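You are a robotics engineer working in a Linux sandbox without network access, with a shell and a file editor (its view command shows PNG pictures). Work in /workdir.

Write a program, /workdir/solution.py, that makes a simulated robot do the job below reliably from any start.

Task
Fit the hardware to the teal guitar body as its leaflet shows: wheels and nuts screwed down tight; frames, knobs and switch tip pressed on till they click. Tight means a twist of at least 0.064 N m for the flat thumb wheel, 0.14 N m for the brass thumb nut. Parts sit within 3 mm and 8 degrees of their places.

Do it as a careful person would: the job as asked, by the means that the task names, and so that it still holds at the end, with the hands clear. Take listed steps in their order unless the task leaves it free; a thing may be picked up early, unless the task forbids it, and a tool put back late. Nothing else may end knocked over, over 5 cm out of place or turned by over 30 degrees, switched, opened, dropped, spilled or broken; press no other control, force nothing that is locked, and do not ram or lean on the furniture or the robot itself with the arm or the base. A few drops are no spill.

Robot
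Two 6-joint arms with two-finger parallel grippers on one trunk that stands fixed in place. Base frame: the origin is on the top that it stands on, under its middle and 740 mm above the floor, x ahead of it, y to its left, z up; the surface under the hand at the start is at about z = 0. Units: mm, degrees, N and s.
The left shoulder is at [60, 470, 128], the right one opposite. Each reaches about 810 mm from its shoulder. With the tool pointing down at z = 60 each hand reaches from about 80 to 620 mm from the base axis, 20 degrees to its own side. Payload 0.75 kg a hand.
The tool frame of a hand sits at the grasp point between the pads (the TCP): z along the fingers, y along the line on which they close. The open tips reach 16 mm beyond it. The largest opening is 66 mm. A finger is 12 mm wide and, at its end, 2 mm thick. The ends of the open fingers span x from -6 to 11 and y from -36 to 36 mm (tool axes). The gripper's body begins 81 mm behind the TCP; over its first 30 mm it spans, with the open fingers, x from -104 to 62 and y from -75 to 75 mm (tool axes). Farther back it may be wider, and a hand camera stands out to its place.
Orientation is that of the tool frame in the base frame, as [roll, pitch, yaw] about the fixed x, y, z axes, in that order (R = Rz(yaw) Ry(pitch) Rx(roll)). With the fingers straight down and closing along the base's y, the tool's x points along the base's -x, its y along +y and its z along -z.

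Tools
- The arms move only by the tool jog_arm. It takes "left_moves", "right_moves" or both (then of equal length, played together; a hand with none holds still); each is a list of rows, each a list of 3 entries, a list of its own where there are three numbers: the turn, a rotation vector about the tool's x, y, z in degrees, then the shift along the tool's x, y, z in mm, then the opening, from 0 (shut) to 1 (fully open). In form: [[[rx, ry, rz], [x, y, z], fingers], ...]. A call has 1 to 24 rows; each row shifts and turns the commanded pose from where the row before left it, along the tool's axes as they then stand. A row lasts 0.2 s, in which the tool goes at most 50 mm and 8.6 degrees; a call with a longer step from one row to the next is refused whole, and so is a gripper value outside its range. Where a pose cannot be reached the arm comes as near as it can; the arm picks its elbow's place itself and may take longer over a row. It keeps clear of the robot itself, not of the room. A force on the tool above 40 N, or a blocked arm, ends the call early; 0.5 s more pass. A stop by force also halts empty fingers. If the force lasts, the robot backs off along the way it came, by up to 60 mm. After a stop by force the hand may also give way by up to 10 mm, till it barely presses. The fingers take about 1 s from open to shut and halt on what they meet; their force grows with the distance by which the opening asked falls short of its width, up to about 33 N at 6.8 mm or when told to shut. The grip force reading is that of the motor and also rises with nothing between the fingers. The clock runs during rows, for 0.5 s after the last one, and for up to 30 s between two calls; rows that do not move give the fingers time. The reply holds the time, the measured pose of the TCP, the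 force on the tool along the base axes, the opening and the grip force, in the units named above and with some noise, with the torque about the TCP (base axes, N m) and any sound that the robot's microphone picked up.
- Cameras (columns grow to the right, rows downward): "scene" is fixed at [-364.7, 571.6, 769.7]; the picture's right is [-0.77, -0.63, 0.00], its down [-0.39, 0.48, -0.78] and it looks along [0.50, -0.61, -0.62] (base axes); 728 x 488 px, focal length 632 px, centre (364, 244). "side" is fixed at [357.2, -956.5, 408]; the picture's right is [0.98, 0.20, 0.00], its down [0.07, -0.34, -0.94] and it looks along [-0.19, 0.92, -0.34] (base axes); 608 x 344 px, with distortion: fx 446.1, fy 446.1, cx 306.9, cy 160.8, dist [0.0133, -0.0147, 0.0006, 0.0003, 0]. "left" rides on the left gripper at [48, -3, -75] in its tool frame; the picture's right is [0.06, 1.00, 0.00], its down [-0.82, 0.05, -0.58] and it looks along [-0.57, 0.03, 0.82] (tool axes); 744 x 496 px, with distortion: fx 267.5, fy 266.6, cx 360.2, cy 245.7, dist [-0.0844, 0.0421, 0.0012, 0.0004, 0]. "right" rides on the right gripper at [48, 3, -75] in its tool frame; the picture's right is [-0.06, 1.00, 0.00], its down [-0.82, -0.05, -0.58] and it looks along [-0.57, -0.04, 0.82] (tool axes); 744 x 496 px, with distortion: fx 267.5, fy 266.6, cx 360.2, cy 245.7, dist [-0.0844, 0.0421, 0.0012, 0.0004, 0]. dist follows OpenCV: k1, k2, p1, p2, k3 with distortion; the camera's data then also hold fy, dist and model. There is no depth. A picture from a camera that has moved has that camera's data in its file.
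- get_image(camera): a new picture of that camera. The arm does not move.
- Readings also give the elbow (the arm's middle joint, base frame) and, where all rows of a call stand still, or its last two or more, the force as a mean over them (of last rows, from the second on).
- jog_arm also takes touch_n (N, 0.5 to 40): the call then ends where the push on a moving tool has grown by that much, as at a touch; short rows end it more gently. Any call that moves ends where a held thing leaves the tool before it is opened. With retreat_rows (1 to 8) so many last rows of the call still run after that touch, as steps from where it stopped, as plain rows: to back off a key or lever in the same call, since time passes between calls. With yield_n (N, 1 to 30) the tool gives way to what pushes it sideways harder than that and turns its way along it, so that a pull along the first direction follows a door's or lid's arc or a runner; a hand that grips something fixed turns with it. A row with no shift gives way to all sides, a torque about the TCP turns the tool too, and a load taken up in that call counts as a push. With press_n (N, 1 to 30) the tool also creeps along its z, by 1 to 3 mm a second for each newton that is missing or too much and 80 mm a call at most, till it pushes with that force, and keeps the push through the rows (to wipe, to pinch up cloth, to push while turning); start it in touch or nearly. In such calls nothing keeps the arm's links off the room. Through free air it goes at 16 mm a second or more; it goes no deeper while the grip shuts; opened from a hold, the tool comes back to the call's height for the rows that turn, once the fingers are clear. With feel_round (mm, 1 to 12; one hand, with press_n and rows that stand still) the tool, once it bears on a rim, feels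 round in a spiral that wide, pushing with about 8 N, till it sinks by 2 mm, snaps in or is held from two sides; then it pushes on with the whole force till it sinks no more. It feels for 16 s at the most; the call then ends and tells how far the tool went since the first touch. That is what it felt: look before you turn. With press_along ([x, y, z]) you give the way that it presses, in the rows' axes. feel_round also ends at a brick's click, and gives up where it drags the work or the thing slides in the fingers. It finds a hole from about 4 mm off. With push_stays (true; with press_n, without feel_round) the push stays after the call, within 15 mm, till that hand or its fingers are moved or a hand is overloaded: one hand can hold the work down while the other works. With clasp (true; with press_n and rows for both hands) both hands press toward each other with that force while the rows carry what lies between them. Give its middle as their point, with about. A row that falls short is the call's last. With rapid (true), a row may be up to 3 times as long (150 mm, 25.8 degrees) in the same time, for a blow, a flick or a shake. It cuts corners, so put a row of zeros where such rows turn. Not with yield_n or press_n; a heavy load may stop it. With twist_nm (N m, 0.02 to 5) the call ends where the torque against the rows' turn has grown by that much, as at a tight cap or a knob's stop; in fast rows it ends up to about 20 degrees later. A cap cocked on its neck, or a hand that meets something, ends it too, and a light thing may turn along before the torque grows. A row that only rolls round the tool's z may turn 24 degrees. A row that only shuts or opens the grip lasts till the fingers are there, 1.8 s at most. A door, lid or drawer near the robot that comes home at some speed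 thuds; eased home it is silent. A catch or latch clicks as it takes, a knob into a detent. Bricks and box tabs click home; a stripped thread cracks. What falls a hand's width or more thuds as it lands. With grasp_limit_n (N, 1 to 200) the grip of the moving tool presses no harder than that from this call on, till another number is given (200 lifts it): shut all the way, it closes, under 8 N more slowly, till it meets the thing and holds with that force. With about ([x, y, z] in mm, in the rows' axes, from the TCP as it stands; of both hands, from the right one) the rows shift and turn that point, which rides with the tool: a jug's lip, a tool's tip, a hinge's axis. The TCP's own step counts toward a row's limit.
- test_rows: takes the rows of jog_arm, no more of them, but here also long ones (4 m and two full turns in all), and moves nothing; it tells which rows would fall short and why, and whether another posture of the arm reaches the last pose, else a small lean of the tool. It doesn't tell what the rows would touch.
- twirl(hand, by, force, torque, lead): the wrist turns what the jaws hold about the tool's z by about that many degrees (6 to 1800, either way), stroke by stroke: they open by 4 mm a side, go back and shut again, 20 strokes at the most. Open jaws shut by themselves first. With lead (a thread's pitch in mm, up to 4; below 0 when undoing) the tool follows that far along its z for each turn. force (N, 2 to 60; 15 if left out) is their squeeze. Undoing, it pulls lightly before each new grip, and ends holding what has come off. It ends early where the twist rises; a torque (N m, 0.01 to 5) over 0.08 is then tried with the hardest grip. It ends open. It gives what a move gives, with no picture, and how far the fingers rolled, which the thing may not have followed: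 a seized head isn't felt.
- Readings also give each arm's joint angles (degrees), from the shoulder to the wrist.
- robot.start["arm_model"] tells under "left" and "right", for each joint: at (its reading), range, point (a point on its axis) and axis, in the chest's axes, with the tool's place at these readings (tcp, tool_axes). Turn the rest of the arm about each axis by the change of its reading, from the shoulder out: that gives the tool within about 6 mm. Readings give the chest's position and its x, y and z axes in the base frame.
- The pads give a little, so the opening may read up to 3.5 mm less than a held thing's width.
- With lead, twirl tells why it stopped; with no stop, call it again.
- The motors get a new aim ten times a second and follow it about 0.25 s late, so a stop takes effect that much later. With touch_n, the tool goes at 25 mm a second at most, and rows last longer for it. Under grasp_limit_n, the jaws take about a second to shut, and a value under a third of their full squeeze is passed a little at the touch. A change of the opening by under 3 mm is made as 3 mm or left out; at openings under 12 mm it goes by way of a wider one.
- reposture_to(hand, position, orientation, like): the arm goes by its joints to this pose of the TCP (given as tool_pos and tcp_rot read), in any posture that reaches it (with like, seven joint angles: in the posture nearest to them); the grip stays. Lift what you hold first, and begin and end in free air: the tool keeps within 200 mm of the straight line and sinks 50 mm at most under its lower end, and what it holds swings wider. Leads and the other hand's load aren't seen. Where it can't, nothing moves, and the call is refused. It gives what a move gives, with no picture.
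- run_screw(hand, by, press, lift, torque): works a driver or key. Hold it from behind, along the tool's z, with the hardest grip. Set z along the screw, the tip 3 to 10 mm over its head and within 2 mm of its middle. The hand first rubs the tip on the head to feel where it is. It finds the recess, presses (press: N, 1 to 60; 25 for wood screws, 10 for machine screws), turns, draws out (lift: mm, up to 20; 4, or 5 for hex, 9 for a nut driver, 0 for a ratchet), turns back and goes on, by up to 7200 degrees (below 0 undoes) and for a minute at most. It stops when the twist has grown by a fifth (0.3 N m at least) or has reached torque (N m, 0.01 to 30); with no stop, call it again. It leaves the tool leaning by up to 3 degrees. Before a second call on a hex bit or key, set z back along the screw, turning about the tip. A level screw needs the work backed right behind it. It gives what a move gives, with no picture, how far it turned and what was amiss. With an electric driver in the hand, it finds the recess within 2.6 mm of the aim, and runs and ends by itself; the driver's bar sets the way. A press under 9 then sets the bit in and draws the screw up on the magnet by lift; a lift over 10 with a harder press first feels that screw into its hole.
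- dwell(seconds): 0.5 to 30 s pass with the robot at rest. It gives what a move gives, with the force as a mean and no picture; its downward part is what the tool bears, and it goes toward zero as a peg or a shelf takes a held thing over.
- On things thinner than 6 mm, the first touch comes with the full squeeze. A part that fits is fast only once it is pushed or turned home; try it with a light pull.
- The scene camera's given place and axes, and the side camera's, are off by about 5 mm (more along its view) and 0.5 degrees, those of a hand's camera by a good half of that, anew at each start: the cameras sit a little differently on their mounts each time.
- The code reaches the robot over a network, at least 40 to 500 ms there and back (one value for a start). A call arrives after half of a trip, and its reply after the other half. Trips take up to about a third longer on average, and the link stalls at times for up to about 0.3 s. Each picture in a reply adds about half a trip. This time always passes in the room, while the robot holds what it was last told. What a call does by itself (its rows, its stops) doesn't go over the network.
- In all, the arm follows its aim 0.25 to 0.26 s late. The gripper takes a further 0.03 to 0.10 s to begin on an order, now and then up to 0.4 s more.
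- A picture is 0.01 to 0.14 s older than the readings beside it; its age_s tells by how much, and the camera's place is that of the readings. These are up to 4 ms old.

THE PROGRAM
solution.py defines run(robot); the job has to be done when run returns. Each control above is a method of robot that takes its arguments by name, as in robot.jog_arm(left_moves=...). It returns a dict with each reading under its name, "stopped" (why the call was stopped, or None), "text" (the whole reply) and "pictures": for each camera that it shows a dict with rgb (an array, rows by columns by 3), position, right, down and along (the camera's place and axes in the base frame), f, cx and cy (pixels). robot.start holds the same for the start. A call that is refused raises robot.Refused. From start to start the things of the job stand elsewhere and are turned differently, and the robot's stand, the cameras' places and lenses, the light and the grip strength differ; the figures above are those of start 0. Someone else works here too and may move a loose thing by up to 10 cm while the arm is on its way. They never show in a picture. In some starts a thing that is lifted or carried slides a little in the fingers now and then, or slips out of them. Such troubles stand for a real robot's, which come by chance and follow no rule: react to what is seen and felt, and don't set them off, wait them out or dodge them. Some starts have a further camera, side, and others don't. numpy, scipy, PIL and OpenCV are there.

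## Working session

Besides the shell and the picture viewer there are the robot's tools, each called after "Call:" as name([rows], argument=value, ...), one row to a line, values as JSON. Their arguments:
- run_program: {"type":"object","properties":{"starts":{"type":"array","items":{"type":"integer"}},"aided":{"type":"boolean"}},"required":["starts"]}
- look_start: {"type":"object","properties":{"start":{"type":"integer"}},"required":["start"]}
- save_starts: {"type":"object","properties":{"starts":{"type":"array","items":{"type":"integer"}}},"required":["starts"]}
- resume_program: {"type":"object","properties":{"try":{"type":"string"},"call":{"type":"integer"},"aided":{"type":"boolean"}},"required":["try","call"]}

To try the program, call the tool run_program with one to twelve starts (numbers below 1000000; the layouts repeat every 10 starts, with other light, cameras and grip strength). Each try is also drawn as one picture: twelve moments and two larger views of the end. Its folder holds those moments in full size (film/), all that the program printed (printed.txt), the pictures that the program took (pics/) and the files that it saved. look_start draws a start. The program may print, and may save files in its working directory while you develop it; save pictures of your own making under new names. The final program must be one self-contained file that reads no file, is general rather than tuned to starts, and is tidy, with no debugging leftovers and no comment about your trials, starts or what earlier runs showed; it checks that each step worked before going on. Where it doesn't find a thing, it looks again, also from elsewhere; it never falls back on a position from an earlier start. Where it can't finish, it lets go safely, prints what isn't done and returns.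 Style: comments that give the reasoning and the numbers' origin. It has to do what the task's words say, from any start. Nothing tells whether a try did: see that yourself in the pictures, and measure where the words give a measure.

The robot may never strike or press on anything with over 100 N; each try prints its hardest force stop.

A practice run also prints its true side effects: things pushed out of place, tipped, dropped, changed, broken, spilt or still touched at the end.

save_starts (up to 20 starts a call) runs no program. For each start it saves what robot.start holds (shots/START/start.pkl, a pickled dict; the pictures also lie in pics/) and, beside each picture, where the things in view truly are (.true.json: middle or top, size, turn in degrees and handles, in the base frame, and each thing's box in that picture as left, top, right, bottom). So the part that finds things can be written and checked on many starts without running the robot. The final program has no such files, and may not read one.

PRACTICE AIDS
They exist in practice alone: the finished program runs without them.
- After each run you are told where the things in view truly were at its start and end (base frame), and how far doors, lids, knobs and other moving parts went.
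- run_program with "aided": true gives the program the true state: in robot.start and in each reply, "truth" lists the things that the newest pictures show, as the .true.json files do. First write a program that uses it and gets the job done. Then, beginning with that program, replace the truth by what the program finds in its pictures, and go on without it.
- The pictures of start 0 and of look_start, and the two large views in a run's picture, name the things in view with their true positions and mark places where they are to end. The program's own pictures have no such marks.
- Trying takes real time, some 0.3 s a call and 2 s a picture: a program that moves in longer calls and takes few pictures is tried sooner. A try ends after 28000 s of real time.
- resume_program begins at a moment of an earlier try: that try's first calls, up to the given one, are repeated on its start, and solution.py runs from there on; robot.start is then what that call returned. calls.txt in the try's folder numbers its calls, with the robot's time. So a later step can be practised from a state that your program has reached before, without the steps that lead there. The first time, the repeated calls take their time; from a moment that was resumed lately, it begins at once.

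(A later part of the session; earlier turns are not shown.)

```bash
cd /workdir && cat src/6_plan.py
```

```text
# ---------------------------------------------------------------- room for the hand

def block(*ranges, step=20):
    axes = [np.linspace(a, b, int((b - a) / step) + 2) for a, b in ranges]
    return np.stack(np.meshgrid(*axes), -1).reshape(-1, 3)


# Behind the fingers (tool axes): their rail, the camera, the housing opposite it, the wrist.
HAND_POINTS = np.vstack([block((-45, 62), (-75, 75), (-111, -81)), block((36, 62), (-15, 15), (-81, -68)),
                         block((-104, -45), (-25, 25), (-111, -84)),
                         block((-125, -45), (-25, 25), (-160, -111), step=28),
                         block((-35, 35), (-35, 35), (-235, -111), step=40)])


def finger_points(opening):
    """The fingers are wedges that widen all round from a tip of 9 by 2 mm."""
    return np.array([(x, side * (opening / 2 + y), 16.2 - s)
                     for s in (0, 4, 9, 15, 22, 30, 40, 52, 66, 82)
                     for x in np.linspace(-1 - 0.36 * s, 8 + 0.2 * s, 3)
                     for y in (0.1 * s, min(1.9 + 0.457 * s, 34)) for side in (-1, 1)])


def corner_points(shape):
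    return np.vstack([rim[0] for solid in shape.solids for rim in (solid.top, solid.foot)])


def underside(kind, T):
    return apply(T, corner_points(kind.shape))[:, 2].min()


def middle(kind, T):
    return apply(T, (0, 0, kind.height / 2))


def columns(shape, T):
    """Height and plan outline of each of a shape's solids."""
    solids = [apply(T, np.vstack([solid.top[0], solid.foot[0]])) for solid in shape.solids]
    return [(p[:, 2].max(), cv2.convexHull(p[:, :2].astype(np.float32))[:, 0]) for p in solids]


class Terrain:
    """A height map of all that the hand has to stay above.

    Nothing on the bench overhangs, so from a pose that is clear the way straight up is too.
    """

    CELL, CORNER, SIZE = 2.0, np.array([-300, -900]), (600, 900)

    def __init__(self, columns):
        heights = np.zeros(self.SIZE, np.float32)
        for height, outline in sorted(columns, key=lambda column: column[0]):
            cv2.fillPoly(heights, [self.cells(np.asarray(outline))[:, ::-1].copy()], float(height))
        # Things are grown by 2 mm for the fingers, which the camera guides, and by 10 mm for the rest.
        self.heights, self.near, self.wide = heights, self.grown(heights, 2), self.grown(heights, 10)

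    def grown(self, heights, radius):
        n = 2 * int(radius / self.CELL) + 1
        return cv2.dilate(heights, cv2.getStructuringElement(cv2.MORPH_ELLIPSE, (n, n)))

    def cells(self, points):
        cells = np.round((points[..., :2] - self.CORNER) / self.CELL).astype(np.int32)
        return cells.clip(0, np.array(self.SIZE, np.int32) - 1)

    def at(self, heights, points):
        cells = self.cells(np.asarray(points))
        return heights[cells[..., 0], cells[..., 1]]

    def offers(self, floor):
        """A map of where there is something to lie on at this height, give or take 10 mm sideways."""
        return self.grown((np.abs(self.heights - floor) < 2.5).astype(np.uint8), 10) > 0

    def room(self, heights, poses, points):
        """For each of an array of poses, the least height of its points over a map."""
        rooms = []
        for some in np.array_split(poses, len(poses) // 500 + 1):
            placed = points @ some[:, :3, :3].transpose(0, 2, 1) + some[:, None, :3, 3]
            rooms.append((placed[..., 2] - self.at(heights, placed)).min(1))
        return np.concatenate(rooms)


def raised(poses, heights):
    poses = poses.copy()
    poses[..., 2, 3] += heights
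    return poses


def strain(arm, tools, rise=0):
    """How ill each of an array of poses suits the arm; infinite if it, or rise above it, is out of reach.

    Small steps are coarse with the elbow stretched or the wrist straight, and with the elbow
    folded the hand is close to the arm's own foot.
    """
    q = arm.angles(raised(tools, rise)) / DEG
    cost = ((55 - q[:, 2]).clip(0) / 22) ** 2 + ((35 - q[:, 4]).clip(0) / 15) ** 2
    cost += ((q[:, 2] - 135).clip(0) / 15) ** 2
    cost += (q[:, 5] / 400) ** 2 + ((np.abs(q[:, 0]) - 68).clip(0) / 6) ** 2
    reached = arm.reaches(tools, 3 * DEG) & arm.reaches(raised(tools, rise), 3 * DEG)
    return np.where(reached, cost, np.inf)


def effort(arm, terrain, kind, tools, opening, rise):
    """The cost of working at each of an array of tool poses, and how far to stay above it.

    A slanting hand sees less well from where its camera is, and a crowded one may touch things.
    The fingertips keep 2.5 mm over what a part lies on, as they sink a little on shutting and
    would bear in its stead; a thin part leaves less room for that.
    """
    clearance = min(2.5, (kind.height - 2.5) / 2.6)
    cost, lift = np.full(len(tools), np.inf), np.zeros(len(tools))
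    some = (tools[:, 2, 2] < -np.cos(58 * DEG)) & (np.abs(tools[:, 2, 1]) < np.sin(37 * DEG))
    cost[some] = strain(arm, tools[some], rise)
    some = np.isfinite(cost)
    T, fingers = tools[some], finger_points(opening)
    lift[some] = (clearance - terrain.room(terrain.near, T, fingers)).clip(0)
    crowding = (-1.5 - terrain.room(terrain.wide, T, fingers)).clip(0, 8)
    headroom = terrain.room(terrain.wide, T, HAND_POINTS) + lift[some]
    slant, roll = np.arccos((-T[:, 2, 2]).clip(-1, 1)) / DEG, np.arcsin(T[:, 2, 1]) / DEG
    cost[some] += ((slant / 25) ** 2 + (roll / 10) ** 2 + (-T[:, 2, 0]).clip(0)
                   + lift[some] / 10 + (lift[some] - MOST_LIFT).clip(0) ** 2 + crowding / 8
                   + ((20 - headroom).clip(0) / 12) ** 2 + np.where(headroom < 6, np.inf, 0))
    return cost, lift


@lru_cache(None)
def grips(kind):
    """Tool poses in a part's axes: jaws across its width, at all slants about the closing line."""
    sides = (1, -1) if kind.spins == 1 else (1,)
    return np.array([shift(z=kind.grip) @ turn(2, side * np.pi / 2) @ turn(1, pitch * DEG)
                     @ DOWN @ shift(*-PAD)
                     for side in sides for pitch in range(-180, 180, 5)])


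# By how much the jaws are wider than a part: to take it, to let it go, and at the least.
OPEN_GAP, RELEASE_GAP, SHUT_GAP = 14, 9, 3
PICK_RISE = 40      # from this far above its grip the camera finds a part
HOVERS = (32, 18, 9)   # from these heights over its place the camera guides a held part
MOST_LIFT = 3.5     # any higher than its grip, the pads would hardly cover a part
# A part that lies at start is taken at the tool pose pick, with the jaws open to opening and a
# width of span between them.  purpose is "fit", "regrip" or "shove"; it is put down at goal.
Transfer = namedtuple("Transfer", "cost arm start pick opening span goal purpose")


class Holds:
    """The ways to hold a part that lies at T: a row for each grip, a column for each of its spins."""

    def __init__(self, arm, terrain, kind, T, gap=OPEN_GAP, rise=PICK_RISE):
        self.kind, self.parts = kind, spun(kind, T)
        cost, lift = effort(arm, terrain, kind, self.tools.reshape(-1, 4, 4), kind.width + gap, rise)
        cost[lift > MOST_LIFT] = np.inf
        self.cost, self.lift = (a.reshape(-1, kind.spins).astype(np.float32) for a in (cost, lift))

    @property
    def tools(self):
        return self.parts[None] @ grips(self.kind)[:, None]


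def transfer(kind, picks, places, purpose):
    """The best arm and grip, from each arm's holds where the part is and where it is to be."""
    totals = {arm: picks[arm].cost.min(1) + places[arm].cost.min(1) for arm in picks}
    arm = min(totals, key=lambda arm: totals[arm].min())
    here, there, grip = picks[arm], places[arm], totals[arm].argmin()
    i, j = here.cost[grip].argmin(), there.cost[grip].argmin()
    pick = shift(z=max(here.lift[grip, i], there.lift[grip, j])) @ here.parts[i] @ grips(kind)[grip]
    return Transfer(totals[arm][grip], arm, here.parts[i], pick,
                    min(kind.width + OPEN_GAP, FULL_OPENING), kind.width, there.parts[j], purpose)


def spun(kind, T):
    """The pose T turned in every way that leaves the part the same."""
    return np.array([T @ turn(2, 2 * np.pi * i / kind.spins) for i in range(kind.spins)])


def lying(kind):
    return shift(z=kind.width / 2) @ turn(0, np.pi / 2) @ shift(z=-kind.height / 2)


def free_spots(terrain, kind):
    """Poses on the bare bench in which a part may be put down for a new grip."""
    yaws = np.arange(0, 2 * np.pi / kind.spins, 30 * DEG)
    rests = [turn(2, yaw) for yaw in yaws]
    if kind.spins == ROUND and kind.height > kind.width / 2:
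        rests += [turn(2, yaw) @ lying(kind) for yaw in np.arange(12) * 30 * DEG]
    spots = np.array([shift(x + 330, y) @ rest for x, y in grid((180, 60), (420, 60)) for rest in rests])
    return spots[terrain.room(terrain.wide, spots, corner_points(kind.shape) * 1.3) > -3]


def onward_costs(stops, places):
    """The cost of the way to a part's place from each of many spots, by way of up to two others."""
    def by_grip(holds):
        return np.concatenate([each.cost.min(1) for each in holds.values()])

    costs, from_hand = np.array([by_grip(holds) for holds in stops]), by_grip(places)
    for _ in range(3):
        from_spot = (costs + from_hand).min(1)
        from_hand = np.minimum(from_hand, (costs + from_spot[:, None]).min(0) + DETOUR)
    return from_spot


def plan(arms, bench, part, step):
    """The next transfer of a part toward a step's place: straight there, or to a spot for a new grip."""
    kind, terrain, goal = part.kind, bench.terrain(without=part), bench.seat(step)

    def each(T, *options):
        return {arm: Holds(arm, terrain, kind, T, *options) for arm in arms}

    picks, places = each(part.pose), each(goal, SHUT_GAP, step.entry - step.seat + HOVERS[0])
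    # The hand has to turn about a thread's axis, and a part twists out of a slanting grip when pressed.
    steepest = {"screw": 2, "press": 22, None: 90}[step.finish] * DEG
    for arm in arms:
        places[arm].cost[places[arm].tools[..., 2, 2] > -np.cos(steepest)] = np.inf
        if kind is SWITCH_RING and RING_RACK in bench.racks and part.pose[2, 3] > BOARD + 4:
            # The ribs under the ring reach its rim, and jaws that caught them would lift the whole
            # rack.  They leave the most room for jaws that close across the rack.
            picks[arm].cost[:] += 30 * (picks[arm].tools[..., :3, 1] @ bench.racks[RING_RACK][:3, 0]) ** 2
    stops = None
    for _ in range(30):
        best = transfer(kind, picks, places, "fit")
        if best.cost > DETOUR + 1 and any(np.isfinite(here.cost).any() for here in picks.values()):
            stops = stops or [each(spot) for spot in free_spots(terrain, kind)]
            for holds, onward in zip(stops, onward_costs(stops, places)):
                first = transfer(kind, picks, holds, "regrip")
                if first.cost + DETOUR + onward < best.cost:
                    best = first._replace(cost=first.cost + DETOUR + onward)
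        if not np.isfinite(best.cost) or best.arm.allows(best.pick):
            return best
        # The robot itself is in the way, so all holds within 12 degrees of this one are dropped.
        here = picks[best.arm]
        here.cost[(here.tools[..., :3, :3] * best.pick[:3, :3]).sum((2, 3)) > 1 + 2 * np.cos(12 * DEG)] = np.inf
    return best._replace(cost=np.inf)


def pinches(kind, T):
    """Rough grips on a part, askew or off its middle: their cost, tool poses, opening and span."""
    z = max(apply(T, (0, 0, kind.grip))[2], middle(kind, T)[2])
    pieces = [kind.shape] + [Shape([bar]) for bar in kind.shape.solids if kind is CREAM_FRAME]
    slants = np.array([turn(2, flip) @ turn(1, pitch * DEG) @ DOWN @ shift(*-PAD)
                       for flip in (0, np.pi) for pitch in range(-55, 56, 5)])
    for piece in pieces:
        centre, size, angle = cv2.minAreaRect(apply(T, corner_points(piece))[:, :2].astype(np.float32))
        for yaw, (length, span) in ((angle, size), (angle + 90, size[::-1])):
            # Jaws that shut askew turn the part square; a finger is 14 mm wide where it meets it.
            for askew in np.array([0, -18, 18, -27, 27, -35, 35, -45, 45, -55, 55]) * DEG:
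                opening = span / np.cos(askew) + 14 * abs(np.tan(askew)) + RELEASE_GAP
                for along in (0, -0.25, 0.25, -0.4, 0.4) if length > 40 else (0, -0.25, 0.25):
                    if opening <= FULL_OPENING:
                        at = standing(*centre, z, yaw * DEG) @ shift(along * length) @ turn(2, askew)
                        yield 8 * askew ** 2 + 4 * abs(along), at @ slants, opening, span


def plan_shove(arms, bench, part):
    """For a part that no proper grip fits: pinch it and draw it across the bench to a better spot."""
    kind, terrain, start = part.kind, bench.terrain(without=part), part.pose
    options = []
    for price, tools, opening, span in pinches(kind, start):
        for arm in arms:
            cost, lift = effort(arm, terrain, kind, tools, opening, PICK_RISE)
            options += [Transfer(price + cost[i], arm, start, raised(tools[i], lift[i]), opening, span, None, "shove")
                        for i in np.nonzero(np.isfinite(cost) & (lift < MOST_LIFT))[0]]
    rims, spots = corner_points(kind.shape), []
    for step in grid((140, 20), (140, 20), (0, 1)):
        way = np.array([shift(*s * step) @ start for s in np.linspace(0.15, 1, 18)])
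        if (30 < norm(step) < 150 and terrain.room(terrain.near, way, rims).min() > -3
                and terrain.room(terrain.wide, way[-1:], rims)[0] > -3):
            ease = min(Holds(arm, terrain, kind, way[-1]).cost.min() for arm in arms)
            spots.append((min(ease, 60 - step[0] / 10) + norm(step) / 50, step))
    spots.sort(key=lambda spot: spot[0])
    for option in sorted(options, key=lambda option: option.cost)[:300:5]:
        for _, step in spots if option.arm.allows(option.pick) else []:
            way = np.array([shift(*s * step) @ option.pick for s in np.linspace(0, 1, 12)])
            cost, lift = effort(option.arm, terrain, kind, way, option.opening, PICK_RISE)
            if np.isfinite(cost).all() and lift.max() < MOST_LIFT and option.arm.allows(way[-1]):
                return option._replace(goal=shift(*step) @ start)
    return None


DETOUR = 3.0                    # the cost of putting a part down and taking it up again
TRAVEL_HEIGHT = 90              # 20 mm over the tallest of the guitar's hardware
SIGHT = np.array([-0.33, 0, 0.944])   # tool axes; toward the part of the picture that the fingers leave free


def viewpoint(arm, terrain, point, distance, yaw, pitch=0.0):
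    """A tool pose from which the camera sees the point, as near as may be to a yaw and pitch."""
    turns = grid((180 * DEG, 15 * DEG), (40 * DEG, 10 * DEG))
    tools = np.array([turn(2, yaw + a) @ turn(1, pitch + b) @ DOWN for a, b in turns])
    tools[:, :3, 3] = point - tools[:, :3, :3] @ (arm.mount[:3, 3] + distance * SIGHT)
    cost = strain(arm, tools) / 4 + ((turns / (40 * DEG, 20 * DEG)) ** 2).sum(1)
    room = terrain.room(terrain.wide, tools, np.vstack([HAND_POINTS, finger_points(arm.opening)]))
    cost[room < 25] = np.inf
    for i in np.argsort(cost)[:12]:
        if np.isfinite(cost[i]) and arm.allows(tools[i]):
            return tools[i]
    raise NoWay("the camera cannot get to see it")


def parking(arm):
    """Out of the other hand's way and clear of the work, near to where the hands start."""
    return standing(300, 380 * np.sign(arm.shoulder[1]), 220) @ DOWN


def travel(arm, terrain, T, load=np.zeros((0, 3))):
    """Go up, swing over and come down at T.  load has the points of a held part, in tool axes."""
    points = np.vstack([finger_points(arm.opening), load])
    margin = np.array([0, 2, 6, 2, 4, 0]) * DEG

    def overhead(P):
        lack = max(TRAVEL_HEIGHT - apply(P, np.vstack([points, HAND_POINTS]))[:, 2].min(), 0)
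        options = raised(np.array([P] * 11), np.linspace(lack, 0, 11))
        return options[np.argmax(np.r_[arm.reaches(options[:-1], margin), True])]

    up, over = overhead(arm.tool), overhead(T)
    first, last, park = arm.inverse(np.array([up, over, parking(arm)]))
    midway = arm.forward((first + last) / 2)
    # Near the leaflet there may be no room for the hand to roll; at its parking place there is.
    aside = [arm.forward(np.r_[park[:5], q[5]]) for q in (first, last)]
    for stops in ([], [shift(z=40) @ midway], [shift(z=90) @ midway], [parking(arm)], aside):
        q = arm.inverse(np.array([up] + stops + [over]))
        way = np.array([arm.forward(p) for a, b in zip(q, q[1:]) for p in np.linspace(a, b, 30)])
        room = np.minimum(terrain.room(terrain.wide, way, points), terrain.room(terrain.wide, way, HAND_POINTS))
        if room.min() > min(12, room[0] - 1, room[-1] - 1) and all(arm.reaches(P) for P in stops):
            arm.follow(arm.line(up, 30) + stops + [over] + arm.line(T, 30, over))
            return
    raise NoWay("the hand has no clear way")
```

```bash
cd /workdir && cat src/7_find.py
```

```text
# ---------------------------------------------------------------- finding the parts

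class Mosaic:
    """The edges of many pictures, laid into a plan of the bench at any height.

    Only edges that truly lie at that height fall on the same spot in all the pictures.
    """

    CELL, BLUR = 1.5, 1.6
    SLANT = 1.2   # tangent of the steepest slant at which a picture is still used

    def __init__(self, pictures):
        self.pictures = pictures
        eyes = np.array([picture.camera[:3, 3] for picture in pictures])
        self.corner = (eyes[:, :2] - eyes[:, 2:]).min(0).clip((-100, -560), None)
        far = (eyes[:, :2] + eyes[:, 2:]).max(0).clip(None, (720, 560))
        self.size = tuple(((far - self.corner) / self.CELL).astype(int))
        cells = np.stack(np.meshgrid(*[np.arange(2, n, 4) for n in self.size], indexing="ij"), -1)
        points = np.dstack([self.corner + cells * self.CELL, np.full(cells.shape[:2], 15)])
        views = sum(picture.shows(picture.pixels(points)) & self.steep(points - picture.camera[:3, 3])
                    for picture in pictures)
        self.views = cv2.resize(views.astype(np.float32), self.size[::-1]).clip(1, None)
        edges = []
        for picture, eye in zip(pictures, eyes):
            rays, strength = copy(picture).edge_rays()   # the copy takes its blurred images with it
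            steep = self.steep(rays[:, 0])
            edges.append((np.tile(eye, (steep.sum(), 1, 1)), rays[steep, :, :2] / rays[steep, :, 2:],
                          strength[steep]))
        self.eyes, self.slants, self.strengths = map(np.concatenate, zip(*edges))

    def steep(self, rays):
        return norm(rays[..., :2], axis=-1) < -self.SLANT * rays[..., 2]

    def draw(self, points, steps, weights, size):
        """Two planes with the length of the edges in each cell, by their doubled direction angle."""
        cells = np.round(points / self.CELL).astype(int)
        inside = np.all((cells >= 0) & (cells < size), axis=1)
        values = (weights * (steps @ (1, 1j)) ** 2 / (norm(steps, axis=1) + 1e-9))[inside]
        index = np.ravel_multi_index(cells[inside].T, size)
        return [np.bincount(index, part, np.prod(size)).reshape(size).astype(np.float32)
                for part in (values.real, values.imag)]

    def plan(self, height):
        ends = self.eyes[..., :2] + self.slants * (height - self.eyes[..., 2:]) - self.corner
        planes = self.draw(ends.mean(1), ends[:, 1] - ends[:, 0], self.strengths, self.size)
        planes = [cv2.GaussianBlur(plane / self.views, (0, 0), self.BLUR / self.CELL) for plane in planes]
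        return [plane / (np.hypot(*planes) / 0.4).clip(1) for plane in planes]

    def matches(self, shape, rest, period, allowed, count):
        """The poses at which a shape, lying as in rest but shifted and turned, fits the edges best."""
        points, directions = shape.contour(apply(inv(rest), (0, 0, 1e4)), smallest=8)
        points, directions = apply(rest, points), directions @ rest[:3, :3].T
        height = np.percentile(points[:, 2], 60)
        top = np.abs(points[:, 2] - height) < (3.5 if lean(rest) < 0.1 else 9)
        points, directions = points[top], directions[top]
        across = points[:, :2] / np.abs(points[:, :2]).max(0)
        sides = np.eye(4)[np.c_[across, -across].argmax(1)]
        radius = norm(points[:, :2], axis=1).max()
        half, planes, found = int(radius / self.CELL) + 2, self.plan(height), []
        for yaw in np.arange(0, max(period, 1e-3), min(3.5 / radius, 0.26)):
            at, along = (apply(turn(2, yaw), a)[:, :2] for a in (points, directions))
            pattern = self.draw(at + half * self.CELL, along, 1 / len(at), (2 * half + 1,) * 2)
            score = sum(cv2.filter2D(a, -1, b, borderType=cv2.BORDER_CONSTANT) for a, b in zip(planes, pattern))
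            peaks = np.argwhere((score > 0.1) & (score >= 0.9 * cv2.dilate(score, np.ones((5, 5)))))
            peaks = peaks[allowed(self.corner + peaks * self.CELL)]
            # One long edge can outdo a small part, so the two weakest of its four sides count.
            wanted = (along @ (1, 1j)) ** 2
            uv = (peaks[:, None] + at / self.CELL)[..., ::-1]
            each = lookup(planes[0], uv) * wanted.real + lookup(planes[1], uv) * wanted.imag
            merit = np.sort(each @ sides / sides.sum(0).clip(1), axis=1)[:, :2].mean(1)
            found += [(merit[i], self.corner + peaks[i] * self.CELL, yaw) for i in np.argsort(-merit)[:200]]
        chosen = []
        for merit, at, yaw in sorted(found, key=lambda f: -f[0]):
            # A part on its side looks much the same from either end, so both ends get a chance.
            if len(chosen) < count and all(norm(at - other) > 9 or abs(wrap(yaw - turned)) > 0.45 * period > 1.5
                                           for other, turned in chosen):
                chosen.append((at, yaw))
        return [standing(*at, 0, yaw) @ rest for at, yaw in chosen]


def shown(picture, shape, T):
    """The share of a shape's edges that a picture can show."""
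    points = shape.contour(apply(inv(T), picture.camera[:3, 3]))[0]
    seen = apply(inv(picture.camera) @ T, points)
    return np.mean((seen[:, 2] > 15) & picture.shows(picture.project(seen)))


def appraise(pictures, shape, T):
    """Fit a shape in each of the nearest pictures that show it: its pose, mean support and the fits."""
    centre = apply(T, corner_points(shape).mean(0))
    near = sorted(pictures, key=lambda picture: norm(picture.camera[:3, 3] - centre))[:8]
    fits = []
    for picture in [picture for picture in near if shown(picture, shape, T) > 0.75][:4]:
        picture = picture.window(apply(T, corner_points(shape)))
        # Away from the guitar, where the arms were surveyed, a picture's pose is some mm off.
        start = search([picture], shape, [T], grid((5, 1), (5, 1), (0, 1)), keep=1)[0]
        fits.append((picture, fit([picture], shape, start, (2, 2, 0.7, 0.01, 0.01, 0.07), (),
                                  (3, 2, 1.5), pivot=shift(*centre))))
    if not fits:
        return T, 0.0, []
    weights = np.array([f.support for _, f in fits]) + 1e-3
    step = np.average([to_vector(inv(T) @ f.pose) for _, f in fits], 0, weights ** 4)
    return T @ from_vector(step), weights.mean(), fits


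def tint(picture, shape, T):
    """A shape's colour against the wood round it, as logarithms: brightness, and blue over red."""
    rims = corner_points(shape)
    centre = rims.mean(0)
    inside = picture.pixels(apply(T, centre + 0.75 * (rims - centre)))
    around = picture.pixels(apply(T, centre) + along_circle(norm(rims - centre, axis=1).max() + 12, 0)[0])
    rgb, wood = (lookup(picture.fine, uv[picture.shows(uv) | ~picture.shows(uv).any()]) + 3
                 for uv in (inside, around))
    rgb = np.log(rgb / np.median(wood, 0))
    return np.percentile(rgb.mean(1), 35), np.median(rgb[:, 2] - rgb[:, 0])


def colour_gap(kind, fits):
    """How unlike the kind a fitted thing looks."""
    if kind.shape is PICKUP:
        # Glare can make a black cover bright, but never over half as bright as its steel poles.
        poles = np.array([points.mean(0) for points, _ in PICKUP.marks])
        cover, steel = ([np.median(lookup(picture.fine, picture.pixels(apply(f.pose, points)))) + 3
                         for picture, f in fits] for points in (poles * (0, 1, 1), poles))
        return float((np.mean(np.divide(cover, steel)) > 0.7) != (kind is SILVER_PICKUP))
    tints = np.array([tint(picture, kind.shape, f.pose) for picture, f in fits])
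    if kind is SWITCH_TIP:
        # Cream lies between the wood (0 to 0.06) and steel (over 0.4).
        return 3 * abs(np.median(tints[:, 1]) - kind.colour[1]) + (tints[:, 0].max() < 0.15)
    # Glare bleaches brass, so the yellowest view counts.
    return (0.3 * abs(tints[:, 0].mean().clip(BLACK[0], SILVER[0]) - kind.colour[0])
            + abs(tints[:, 1].min().clip(-0.3, 0.4) - np.clip(kind.colour[1], -0.3, 0.4)))


def rests(kind, odd):
    """The ways in which a part may lie: its pose, the turn after which it looks the same, its floor.

    The odd ones are on the guitar, turned over, and half on a rack's edge.
    """
    usual, period = np.eye(4), 0 if kind.spins == ROUND else 2 * np.pi / kind.spins
    if kind is SWITCH_TIP:
        usual, period = lying(kind), 2 * np.pi
    if not odd:
        return [(shift(z=z) @ usual, period, min(z, BOARD)) for z in {0, BOARD, BOARD + kind.perch}]
    # A small part may also come to lie on the frames and the pickguard, or on the pickups and the tailpiece.
    tops = BODY_HEIGHT + np.array((0, 10, 16) if kind.spins == ROUND else (0,))
    ways = [(shift(z=z) @ usual, period, z) for z in tops]
    if kind.spins == ROUND and kind.height > 5:
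        other, period = (np.eye(4), 0) if kind is SWITCH_TIP else (lying(kind), 2 * np.pi)
        ways += [(shift(z=z) @ other, period, z) for z in (0, BOARD, BODY_HEIGHT)]
        for angle in (-20, 20) if kind is SWITCH_TIP else (18, 32):
            tipped = turn(0, angle * DEG) @ usual
            ways.append((shift(z=-underside(kind, tipped)) @ tipped, 2 * np.pi, BOARD))
    return ways


def spot(picture, kind, T, reach, floors):
    """Fit a part that lies within reach of the pose T, in a picture from close by.

    floors are the heights of what it may lie on; with more than one it may also be tilted.
    """
    centre, upright = shift(*middle(kind, T)), lean(T) < 8 * DEG
    if kind.spins < ROUND:
        yaws = np.arange(-0.6 * reach, 0.6 * reach + 1, 2)
    else:
        yaws = [0] if upright or reach < 5 else np.arange(0, 360, 15)
    lifts = np.subtract(floors, underside(kind, T)) if reach > 5 else [0]
    poses = [shift(z=z) @ centre @ turn(2, yaw * DEG) @ inv(centre) @ T for yaw in yaws for z in lifts]
    spin = 1e-4 if kind.spins == ROUND and upright else 0.1

    def refit(start, tilt):
        return fit([picture], kind.shape, start, (4, 4, 1.2, tilt, tilt, spin), pivot=shift(*middle(kind, start)))

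    starts = search([picture], kind.shape, poses, grid((reach, 0.8), (reach, 0.8), (0, 1)), keep=5)
    best = max((refit(start, 0.01) for start in starts), key=lambda f: f.support)
    if len(floors) > 1 and best.support < 0.75:
        tilted = max((refit(refit(start, 0.2).pose, 0.2) for start in starts), key=lambda f: f.support)
        return tilted if tilted.support > best.support + 0.15 else best
    return best


def squared(kind, grip):
    """A part's pose in the tool's axes once the jaws have squared it up and centred it."""
    centre, axis = apply(grip, (0, 0, kind.grip)), grip[:3, 2]
    across = grip[:3, 0] * np.sign(grip[1, 0]) if kind.spins < ROUND else (0, 1, 0) - axis[1] * axis
    righting = Rotation.align_vectors([(0, 1, 0)], [across])[0].as_matrix()
    return pose(righting, centre * (1, 0, 1)) @ shift(*-centre) @ grip


def spot_in_hand(pictures, kind, grip):
    """Fit a held part, in the tool's axes.  It can only slide down, or turn about the closing line."""
    down = -pictures[-1].tool[2, :3]
    pads = shift(*PAD) @ turn(1, np.arctan2(down[0], down[2]))
    pictures = [copy(picture) for picture in pictures]
    for picture in pictures:
        picture.camera = picture.arm.mount
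    spread = np.array([0.7, 0.3, 1.6, 0.015, 0.03, 0.1 if kind is PICKGUARD else 0.015])
    best = fit(pictures, kind.shape, grip, spread, pivot=pads)
    if best.support < 0.9:
        poses = [pads @ turn(1, a * DEG) @ inv(pads) @ grip for a in range(-24, 25, 4)]
        far = max((fit(pictures, kind.shape, T, spread * (2, 1, 1, 1, 3, 1), pivot=pads)
                   for T in search(pictures, kind.shape, poses, grid((9, 0.7), (0, 1), (9, 0.7)))),
                  key=lambda f: f.support)
        if far.support > best.support + max(0.08, 0.4 * (1 - best.support)):
            best = far
    if kind.shape is PICKUP:
        # Glare shifts the rounded edges of a cover by up to 2 mm; the poles in its top are sharp.
        return best._replace(pose=fit(pictures, POLES, best.pose, spread, (), (3, 2, 1.5), pads).pose)
    return best


def spot_seated(picture, step, place, others):
    """Fit a part at its place: home, or caught higher up, level or tipped."""
    kind, heights = step.kind, np.arange(0, step.entry - step.seat + 2, 3)
    home = fit([picture], kind.shape, place, (1, 1, 2, 0.04, 0.04, 0.03), others)
    if home.support > 0.9 * kind.clarity:
        return home
    angles = (-16, -8, 8, 16) if kind.height < kind.width else ()   # a tall part would have toppled
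    tips = [np.eye(4)] + [turn(axis, angle * DEG) for axis in (0, 1) for angle in angles]
    poses = [shift(z=z) @ place @ tip for z in heights for tip in tips]
    caught = max((fit([picture], kind.shape, T, (2, 2, 2, 0.1, 0.1, 0.05), others)
                  for T in search([picture], kind.shape, poses, grid((4, 1), (4, 1), (0, 1)), keep=5)),
                 key=lambda f: f.support)
    return caught if caught.support > home.support + 0.15 else home


def spot_body(picture, body, fitted, others, reach=0):
    """Fit the body near a pose.  fitted are the parts on it, in its axes; others may hide some of it."""
    # From close by little of the outline shows, and that alone would let the fit slide along it.
    whole, starts = Assembly(BODY, fitted), [body]
    if reach:
        starts += search([picture], whole, [body @ turn(2, a * DEG) for a in range(-4, 5)],
                         grid((reach, 1), (reach, 1), (0, 1)), blur=1.5, keep=2)
    return max((fit([picture], whole, T, (3, 3, 2, 0.01, 0.01, 0.02), others, (5, 3, 2, 1.5))
                for T in starts), key=lambda f: f.support)


def spot_body_roughly(picture, start, others=()):
    return fit([picture], BODY, start, [10] * 3 + [0.07] * 3, others, (16, 12, 8, 5, 3, 2, 1.5))


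def disc(radius, at):
    return along_circle(radius, 0, at)[0][:, :2]


class Part:
    def __init__(self, kind, pose):
        self.kind, self.pose = kind, pose


class Bench:
    """What is known to be where."""

    def __init__(self, arms, body):
        self.body, self.loose, self.done, self.racks = body, [], [], {}
        self.doubted = []   # the parts that seemed to be somewhere from afar, but not from close by
        # Till the leaflet has been found, all the bench behind the guitar is left alone.
        self.card, self.card_margin = standing(*apply(body, (175, 60, 0))[:2], 0), 90
        octagon = 110 * np.c_[np.cos((np.arange(8) + 0.5) * np.pi / 4), np.sin((np.arange(8) + 0.5) * np.pi / 4)]
        # The robot's trunk and the arms' feet, and the other jobs that lie left and right of this one.
        self.fixtures = [(75, disc(48, (0, 0))), (500, disc(30, (-15, 0))),
                         (40, rectangle(1000, 400, (300, 675))), (300, rectangle(300, 400, (660, 700))),
                         (100, rectangle(1000, 300, (300, -750)))]
        for arm in arms:
            self.fixtures += [(14, octagon + arm.shoulder[:2]), (300, disc(66, arm.shoulder[:2]))]

    def seat(self, step, body=None):
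        return (self.body if body is None else body) @ standing(*step.at, step.seat, step.yaw)

    def fitted(self, body=None, without=None):
        return [(step.kind.shape, self.seat(step, body)) for step in self.done if step is not without]

    def spare(self, kind):
        return [part for part in self.loose if part.kind is kind]

    def doubts(self, kind, T):
        return sum(part.kind is kind and norm(middle(kind, T) - middle(kind, part.pose)) < 10
                   for part in self.doubted)

    def slab(self):
        return BODY_HEIGHT, apply(self.body, body_outline(6)[0])[:, :2]

    def terrain(self, without=None, racks=True):
        things = [(BODY, self.body)] + self.fitted()
        things += [(part.kind.shape, part.pose) for part in self.loose if part is not without]
        things += [(rack if racks else Shape(rack.solids[:1]), T) for rack, T in self.racks.items()]
        found = [column for thing in things for column in columns(*thing)]
        found.append(self.slab())
        # The leaflet leans back as a staircase; the wall stands 400 mm behind the body's origin.
        for depth in range(0, 160, 10):
            strip = rectangle(200 - depth, CARD_WIDTH + 2 * self.card_margin, (100 + depth / 2, 0))
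            found.append(((depth + 15) * np.tan(CARD_SLOPE), apply(self.card, np.c_[strip, np.zeros(4)])[:, :2]))
        found.append((500, rectangle(400, 1800, (self.body[0, 3] + 600, 0))))
        return Terrain(self.fixtures + found)

    def find_card(self, pictures):
        starts = [self.card @ turn(2, yaw * DEG) @ turn(1, -CARD_SLOPE) for yaw in np.arange(-9, 10, 1.5)]
        best = max((fit(pictures, CARD, T, (20, 20, 2, 0.003, 0.003, 0.1), pivot=shift(*T[:3, 3]), reaches=(8, 5, 3, 2))
                    for T in search(pictures, CARD, starts, grid((75, 3), (120, 3), (0, 1)), blur=2.5)),
                   key=lambda f: f.support)
        if best.support > 0.35:
            self.card, self.card_margin = standing(*best.pose[:2, 3], 0, heading(best.pose)), 10

    def floors(self, part):
        """The heights at which a part may lie: at a rack it may be beside it, on its board or perched."""
        floor, terrain = underside(part.kind, part.pose), self.terrain(without=part, racks=False)
        rims = apply(part.pose, corner_points(part.kind.shape))
        heights = [z for z in {0, BOARD, BOARD + part.kind.perch}
                   if terrain.at(terrain.offers(min(z, BOARD)), rims).any() and abs(z - floor) < 9]
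        return heights or [floor]

    def missing(self, kind):
        return sum(step.kind is kind and step not in self.done for step in STEPS) - len(self.spare(kind))

    def find_parts(self, pictures):
        """Find the racks in the pictures, and add the missing parts that they show to the loose ones."""
        if not pictures:
            return
        for part in list(self.loose):
            # One that someone has moved, or that a finger has pushed aside, is found anew.
            _, support, fits = appraise(pictures, part.kind.shape, part.pose)
            if len(fits) > 2 and support < 0.55 * part.kind.clarity:
                note('   gone', part.kind.name, fmt(part.pose), round(support / part.kind.clarity, 2))   #D
                self.loose.remove(part)
        mosaic = Mosaic(pictures)
        for rack in (WHEEL_RACK, RING_RACK):
            self.find_rack(rack, mosaic)
        for odd in (False, True):
            for kind in KINDS:
                if self.missing(kind) > 0:
                    self.find_kind(kind, mosaic, odd)

    def find_rack(self, rack, mosaic):
        terrain = self.terrain(racks=False)
        for T in mosaic.matches(rack, np.eye(4), np.pi, lambda at: terrain.at(terrain.heights, at) < 25, 2):
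            T, support, fits = appraise(mosaic.pictures, rack, T)
            note('   rack', fmt(T), round(support, 2), len(fits))   #D
            clear = np.median(terrain.at(terrain.near, apply(T, rack.solids[0].top[0]))) < 10
            if clear and support > (0.75 if rack in self.racks else 0.62):
                self.racks[rack] = standing(*T[:2, 3], 0, heading(T))
                return

    def known(self):
        """A height map of the posts and the known parts, grown by 5 mm: no other part can be in them."""
        things = [(BODY, self.body)] + self.fitted() + [(part.kind.shape, part.pose) for part in self.loose]
        parts = Terrain([column for thing in things for column in columns(*thing)])
        return parts.grown(parts.heights, 5)

    def find_kind(self, kind, mosaic, odd):
        terrain, known, found = self.terrain(racks=False), self.known(), []
        bare = Terrain([self.slab()] + [columns(rack, T)[0] for rack, T in self.racks.items()])
        for rest, period, floor in rests(kind, odd):
            allowed = (bare if floor in (BOARD, BODY_HEIGHT) else terrain).offers(floor)
            grounds = [floor]   # what may be under it
            if floor == BOARD and (len(self.racks) < 2 or underside(kind, rest) < 1):
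                grounds.append(0)   # it is on a rack that has not been found, or half on one
            if floor == BOARD and len(self.racks) < 2:
                allowed |= terrain.offers(0)
            allowed &= known < floor + 3.5   # a part may lie on something as flat as the switch ring
            count = 14 if kind is SWITCH_TIP and not odd else 6   # the tip has few edges to stand out by
            for T in mosaic.matches(kind.shape, rest, period, lambda at: terrain.at(allowed, at), count):
                T, support, fits = appraise(mosaic.pictures, kind.shape, T)
                # From afar a true part has three quarters of its clarity or more, other things about 0.6.
                merit = support / kind.clarity - 0.2 * max(self.doubts(kind, T) - 1, 0)
                if merit > 0.68:
                    gap = colour_gap(kind, fits) if floor < BODY_HEIGHT else 0
                    # At a wrong height the pictures disagree about where it is.
                    scatter = norm(np.std([middle(kind, f.pose) for _, f in fits], 0))
                    # At a rack's edge both heights fit, and the rack's outline has to decide.
                    under = bare.at(bare.heights, apply(T, corner_points(kind.shape)))
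                    merit -= 0.15 * (floor <= BOARD and BOARD * (np.mean(under > 0) > 0.3) not in grounds)
                    note('   cand', kind.name, fmt(T), round(merit, 2), round(gap, 2), round(scatter, 1), len(fits))   #D
                    found += [(merit - gap / 2 - scatter / 20, T)] if gap < 0.55 else []
        for _, T in sorted(found, key=lambda f: -f[0]):
            rims = apply(T, corner_points(kind.shape))
            inside = terrain.at(known, np.vstack([rims.mean(0), rims])) > rims[:, 2].min() + 4.5
            if self.missing(kind) > 0 and inside.mean() < 0.5 and not inside[0]:
                self.loose.append(Part(kind, T))
                known = self.known()
```

```bash
cd /workdir && sed -n 1,300p src/8_job.py
```

```text
# ---------------------------------------------------------------- the job

# Body points, camera yaws and distances for the survey; each arm looks at its own half.
SURVEY_VIEWS = {
    "right": [((0, -40), 45, 260), ((0, -70), 100, 200), ((-70, -60), 0, 190), ((30, -60), 60, 165),
              ((-80, -90), 130, 165)],
    "left": [((0, 110), -45, 260), ((0, 90), -100, 200), ((-60, 110), 0, 190), ((50, 120), -60, 165),
             ((-60, 100), -130, 165)]}
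ASTRAY = 5.0          # a hand that is this far to the side of its aim has slid off the post
STROKE = 160 * DEG    # the last joint turns this far each way, 20 degrees short of its stops
# The twist reading holds 0.09 to 0.14 N m of friction; beyond that, these leave more than is asked.
TIGHT = {THUMB_WHEEL: 0.25, THUMB_NUT: 0.31}


def level(T):
    return standing(*T[:2, 3], BODY_HEIGHT, heading(T))


def over_seat(step, height):
    """The pose, in the body's axes, of a step's part with its underside at this height."""
    return standing(*step.at, height, step.yaw)


class Job:
    def __init__(self, robot):
        self.robot, self.bench = robot, None
        self.sounds = []
        self.arms = [Arm(robot, side, self.sounds) for side in ("right", "left")]
        self.arm = self.arms[0]   # the one at work
        self.body = None          # the body's pose in its last picture
        # The kind of part that it holds, that part's pose in the tool's axes and its width between the jaws.
        self.held = self.grip = self.span = None
        self.taken_at = None      # where that part was when the jaws shut on it
        self.offers = 0           # how often the part has been brought to its place in this grip
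        self.placed = False       # whether the present step's part is on its post or in its cavity
        self.thread = None        # the angle that a part which has caught its thread has yet to turn
        self.lost = None          # the point at which a part went missing, till it is looked for

    # -------- getting about and looking

    def go(self, arm, T):
        """Travel with one arm, after the other has made way."""
        terrain = self.bench.terrain()
        if arm is not self.arm:
            travel(self.arm, terrain, parking(self.arm))
        self.arm = arm
        load = apply(self.grip, corner_points(self.held.shape)) if self.held else np.zeros((0, 3))
        travel(arm, terrain, T, load)

    def view(self, arm, point, distance, yaw=0.0, pitch=0.0):
        """A list with a picture of the point, which is empty if the arm cannot get to see it."""
        if not self.held:
            arm.opening = FULL_OPENING
        try:
            if arm is not self.arm:
                self.go(self.arm, parking(self.arm))
            self.go(arm, viewpoint(arm, self.bench.terrain(), np.array(point, float), distance, yaw, pitch))
        except NoWay:
            return []
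        return [arm.look()]

    def survey(self):
        """Find the cameras' mounts, the body, the joints' offsets and the leaflet."""
        for arm in self.arms:
            self.arm, arm.offsets = arm, np.zeros(6)
            first = find_mount(arm.snap(), arm.told_mount, arm.width)
            arm.follow([parking(arm)])
            second = find_mount(arm.snap(), arm.told_mount, arm.width)
            arm.mount, support = max(first, second, key=lambda found: found[1])
            note(arm.side, 'mount', round(first[1], 2), round(second[1], 2), fv(inv(first[0]) @ second[0]))   #D
            if support < 0.4:
                raise Trouble(f"the {arm.side} hand's camera does not show its fingers")
        survey = Survey(self.arms, search_body(Picture(self.robot.get_image(camera="scene")["pictures"]["scene"])))
        self.bench = Bench(self.arms, survey.body)
        card_views = []
        for arm in self.arms:
            sights = 0
            for at, yaw, distance in SURVEY_VIEWS[arm.side] * 2:
                for picture in self.view(arm, apply(survey.body, (*at, 0)), distance, yaw * DEG):
                    found = spot_body_roughly(picture, survey.body if sights else search_body(picture))
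                    if found.support > 0.7:
                        survey.add(arm, picture, found)
                        self.bench.body, sights = level(survey.body), sights + 1
                    else: note('survey', arm.side, fv(inv(survey.body) @ found.pose), round(found.support, 2))   #D
                if sights == len(SURVEY_VIEWS[arm.side]):
                    break
            if sights < 2:
                raise Trouble(f"the {arm.side} hand's camera does not find the guitar")
            side = np.sign(arm.shoulder[1])
            card_views += self.view(arm, (survey.body[0, 3] + 240, 90 * side, 90), 330, -20 * DEG * side, -35 * DEG)
        for picture in card_views:
            picture.arm.locate(picture)
        self.bench.find_card(card_views)
        note('body', fmt(self.bench.body), 'card', fmt(self.bench.card), [arm.offsets / DEG for arm in self.arms])   #D

    def find_body(self):
        """Look for the body anew, from high over where it was."""
        for yaw in np.array([45, 100, 0]) * DEG * -np.sign(self.arm.shoulder[1]):
            for picture in self.view(self.arm, self.bench.body[:3, 3], 280, yaw):
                start = search_body(picture)
                found = spot_body_roughly(picture, start, self.bench.fitted(start))
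                note('find body', fmt(found.pose), round(found.support, 2))   #D
                if found.support > 0.6:
                    self.bench.body = level(found.pose)
                    return

    def scan(self, yaw=0.0, distance=240):
        """Pictures of the bench on both sides of the guitar, and between it and the trunk."""
        pictures = []
        for arm in sorted(self.arms, key=lambda arm: arm is not self.arm):
            side = np.sign(arm.shoulder[1])
            row = [(x, 305 * side - 25) for x in range(610, 0, -65)]
            for at in row + [(70, 170 * side), (140, 130 * side), (110, 50 * side)]:
                pictures += self.view(arm, (*at, 0), distance, -yaw * side, 15 * DEG)
        return pictures

    def look_around(self, point, radius=50):
        """Pictures from all round a point, with the nearer arm."""
        arm = min(self.arms, key=lambda arm: norm(arm.shoulder - point))
        ring = np.array([(1, 0), (0, 1), (-1, 0), (0, -1), (0, 0)]) * radius + point[:2]
        return [picture for i, at in enumerate(ring)
                for picture in self.view(arm, (*at, 0), 215, (i % 3 - 1) * 30 * DEG, 10 * DEG)]

    def seek(self, kind):
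        """Find the missing parts of a kind: first where one was lost, then all over."""
        bench, point = self.bench, self.lost
        searches = [lambda: self.look_around(bench.body[:3, 3], 90) + self.scan(),
                    lambda: self.scan(50 * DEG, 200)]
        if point is not None:
            searches[:0] = [lambda: self.look_around(point), lambda: self.look_around(point, 120)]
        for search_there in searches:
            pictures = search_there()
            for picture in pictures: keep(picture, 'seek', side=picture.arm.side)   #D
            bench.find_parts(pictures)
            self.lost = None
            note('seek', kind.name, [fmt(part.pose) for part in bench.spare(kind)], truth_of(kind))   #D
            if not bench.missing(kind):
                break
        if not bench.spare(kind):
            raise Stuck("it is nowhere to be seen")

    # -------- taking up and putting down

    def forget(self, part):
        """Have a part looked for anew, where it last was."""
        self.bench.loose.remove(part)
        self.lost = middle(part.kind, part.pose)

    def plan(self, step):
        """The spare part that is easiest to bring to a step's place, and its next transfer."""
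        options = [(plan(self.arms, self.bench, part, step), part) for part in self.bench.spare(step.kind)]
        way, part = min(options, key=lambda option: option[0].cost)
        if not np.isfinite(way.cost):
            way = plan_shove(self.arms, self.bench, part)
        if way is None:
            self.forget(part)
            raise Stuck("it lies where no hand can take it")
        note('plan', part.kind.name, way.arm.side, round(way.cost, 1), fmt(part.pose), 'tool', fmt(way.pick @ DOWN), way.purpose, way.purpose != 'fit' and fmt(way.goal) or '')   #D
        return part, way

    def fetch(self, step):
        """Get a part into a hand that can fit it, with new grips on the way if need be."""
        for _ in range(10):
            if self.lost is not None or not self.bench.spare(step.kind):
                self.seek(step.kind)
            part, way = self.plan(step)
            if not self.grasp(part, way):
                continue
            if way.purpose == "shove":
                self.shove(way)
                continue
            self.arm.move(shift(z=30) @ self.arm.tool, 8)
            self.check_grip()
            if way.purpose == "fit":
                return
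            self.put_down([way.goal])
        raise Trouble("it could not be got into a hand")

    def grasp(self, part, way):
        """Shut the fingers on a part; False if a close look calls for a new plan."""
        arm, kind, bench = way.arm, part.kind, self.bench
        part.pose, hold = way.start, inv(way.start) @ way.pick
        arm.opening = way.opening
        self.go(arm, shift(z=PICK_RISE) @ way.pick)
        floors = bench.floors(part)
        # The scan's pictures place a part to 10 mm, this hand's first one to 1 mm.
        for reach in (14, 3):
            picture = arm.look()
            found = spot(picture, kind, part.pose, reach, floors)
            note('spot', fv(inv(part.pose) @ found.pose), 'z %.1f' % underside(kind, found.pose), round(found.support / kind.clarity, 2), found.count, truth_of(kind, found.pose))   #D
            crop(picture, [(kind.shape, found.pose)], middle(kind, found.pose), 'spot', P=found.pose)   #D
            # A long part that has been moved lengthwise still half matches, and so does one in deep
            # shadow; the latter is found at the same spot again.
            if found.support < (0.55 if bench.doubts(kind, part.pose) else 0.75) * kind.clarity:
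                bench.doubted.append(part)
                self.forget(part)
                return False
            turned, part.pose = norm(to_vector(inv(part.pose) @ found.pose)[3:]), found.pose
            if turned > 12 * DEG or not arm.reaches(part.pose @ hold):
                return False
            if reach > 3:
                arm.move(shift(z=22) @ part.pose @ hold)
        # From here on the fingers may move it, so after any trouble it has to be looked for.
        self.forget(part)
        arm.ease(part.pose @ hold)
        note('at grip', arm.miss(part.pose @ hold))   #D
        self.shut(kind, part.pose, way.span, way.opening if way.purpose == "shove" else way.span + 3)
        note('shut', arm.width, arm.miss(part.pose @ hold))   #D
        self.lost, self.offers = None, 0
        return True

    def shut(self, kind, T, span, widest):
        self.arm.set_fingers(0)
        self.held, self.grip, self.span = kind, squared(kind, inv(self.arm.tool) @ T), span
        self.taken_at = self.arm.tool @ self.grip
        self.check_grip()
        if self.arm.width > widest:
            self.let_go()
            raise Trouble("the fingers have caught something else")

    def holding(self):
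        """The pads give by up to 3.5 mm; jaws that are closer than that hold nothing."""
        return self.arm.width > max(self.span - 5, self.span / 2)

    def check_grip(self):
        if not self.holding():
            raise Trouble("it is not between the fingers")

    def shove(self, way):
        """Draw a pinched part across the bench, just clear of it, and let it go there."""
        arm, start = self.arm, self.arm.tool
        end = shift(*way.goal[:3, 3] - way.start[:3, 3]) @ start
        up, over = shift(z=4) @ start, shift(z=4) @ end
        try:
            arm.follow([up] + arm.line(over, 8, up) + [end], touching=True)
            note('shoved', arm.miss(end), arm.force, arm.width)   #D
        finally:   # a pinch is no grip to go on with
            self.lost = apply(arm.tool, PAD)
            self.let_go()

    def see_held(self, pictures):
        """Add a picture to those of the held part, and fit its pose between the fingers in all."""
        self.check_grip()
        pictures.append(self.arm.look())
        found = spot_in_hand(pictures, self.held, self.grip)
        note('in hand', fv(shift(*-PAD) @ found.pose @ inv(self.grip) @ shift(*PAD)), round(found.support, 2), found.count, 'w', self.arm.width)   #D
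        if norm(middle(self.held, found.pose) - middle(self.held, self.grip)) > 2:   # it has slid
            self.grip = found.pose
        return found

    def suiting(self, goals, rise):
        """Of these poses for the held part and all their spins, the one that suits its grip best."""
        kind = self.held
        goals = np.concatenate([spun(kind, goal) for goal in goals])
        cost, _ = effort(self.arm, self.bench.terrain(), kind, goals @ inv(self.grip), kind.width + SHUT_GAP, rise)
        return goals[cost.argmin()] if np.isfinite(cost.min()) else None

    def put_down(self, spots=()):
        """Put the held part on the bench, at one of these spots if the grip allows."""
        arm, kind = self.arm, self.held
        self.grip = self.see_held([]).pose
        goal = self.suiting(spots, PICK_RISE) if spots else None
        if goal is None:
            free = free_spots(self.bench.terrain(), kind)
            goal = self.suiting(free, PICK_RISE)
        if goal is None:
            # It has turned too far in the fingers to be laid flat, so it is set on its lowest corner.
            hanging = pose((DOWN @ self.grip)[:3, :3])
            goal = self.suiting([shift(*T[:2, 3], -underside(kind, hanging)) @ hanging for T in free], PICK_RISE)
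        if goal is None:
            raise Trouble("there is no place to put it down")
        self.go(arm, shift(z=30) @ goal @ inv(self.grip))
        self.grip = self.see_held([]).pose
        for height in (20, 13, 6):
            arm.move(shift(z=height) @ goal @ inv(self.grip))
        sunk = arm.lower(goal @ inv(self.grip), 12)
        note('put down', fmt(goal), 'sunk %.1f' % sunk)   #D
        self.bench.loose.append(Part(kind, shift(*arm.miss(goal @ inv(self.grip))[:2]) @ goal))
        self.let_go()

    def let_go(self):
        arm = self.arm
        arm.relax()
        arm.set_fingers(max(arm.width + 1.5, self.span) + RELEASE_GAP)
        self.held = None
        arm.move(shift(z=35) @ arm.tool, 8)

    # -------- fitting

    def see_place(self, picture, step, seat, hiding, reach=0):
        """Where a picture shows the pose seat, which is in the body's axes."""
        body = self.body
        found = spot_body(picture, body, self.bench.fitted(np.eye(4)), hiding, reach)
        note('  body', fv(inv(body @ seat) @ found.pose @ seat), round(found.support, 2), found.count)   #D
        if found.support < 0.5:
            crop(picture, [(BODY, found.pose)], found.pose[:3, 3], 'nobody') if 0 else keep(picture, 'nobody', B=body)   #D
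            self.find_body()
            raise Trouble("the guitar is not where it was")
```

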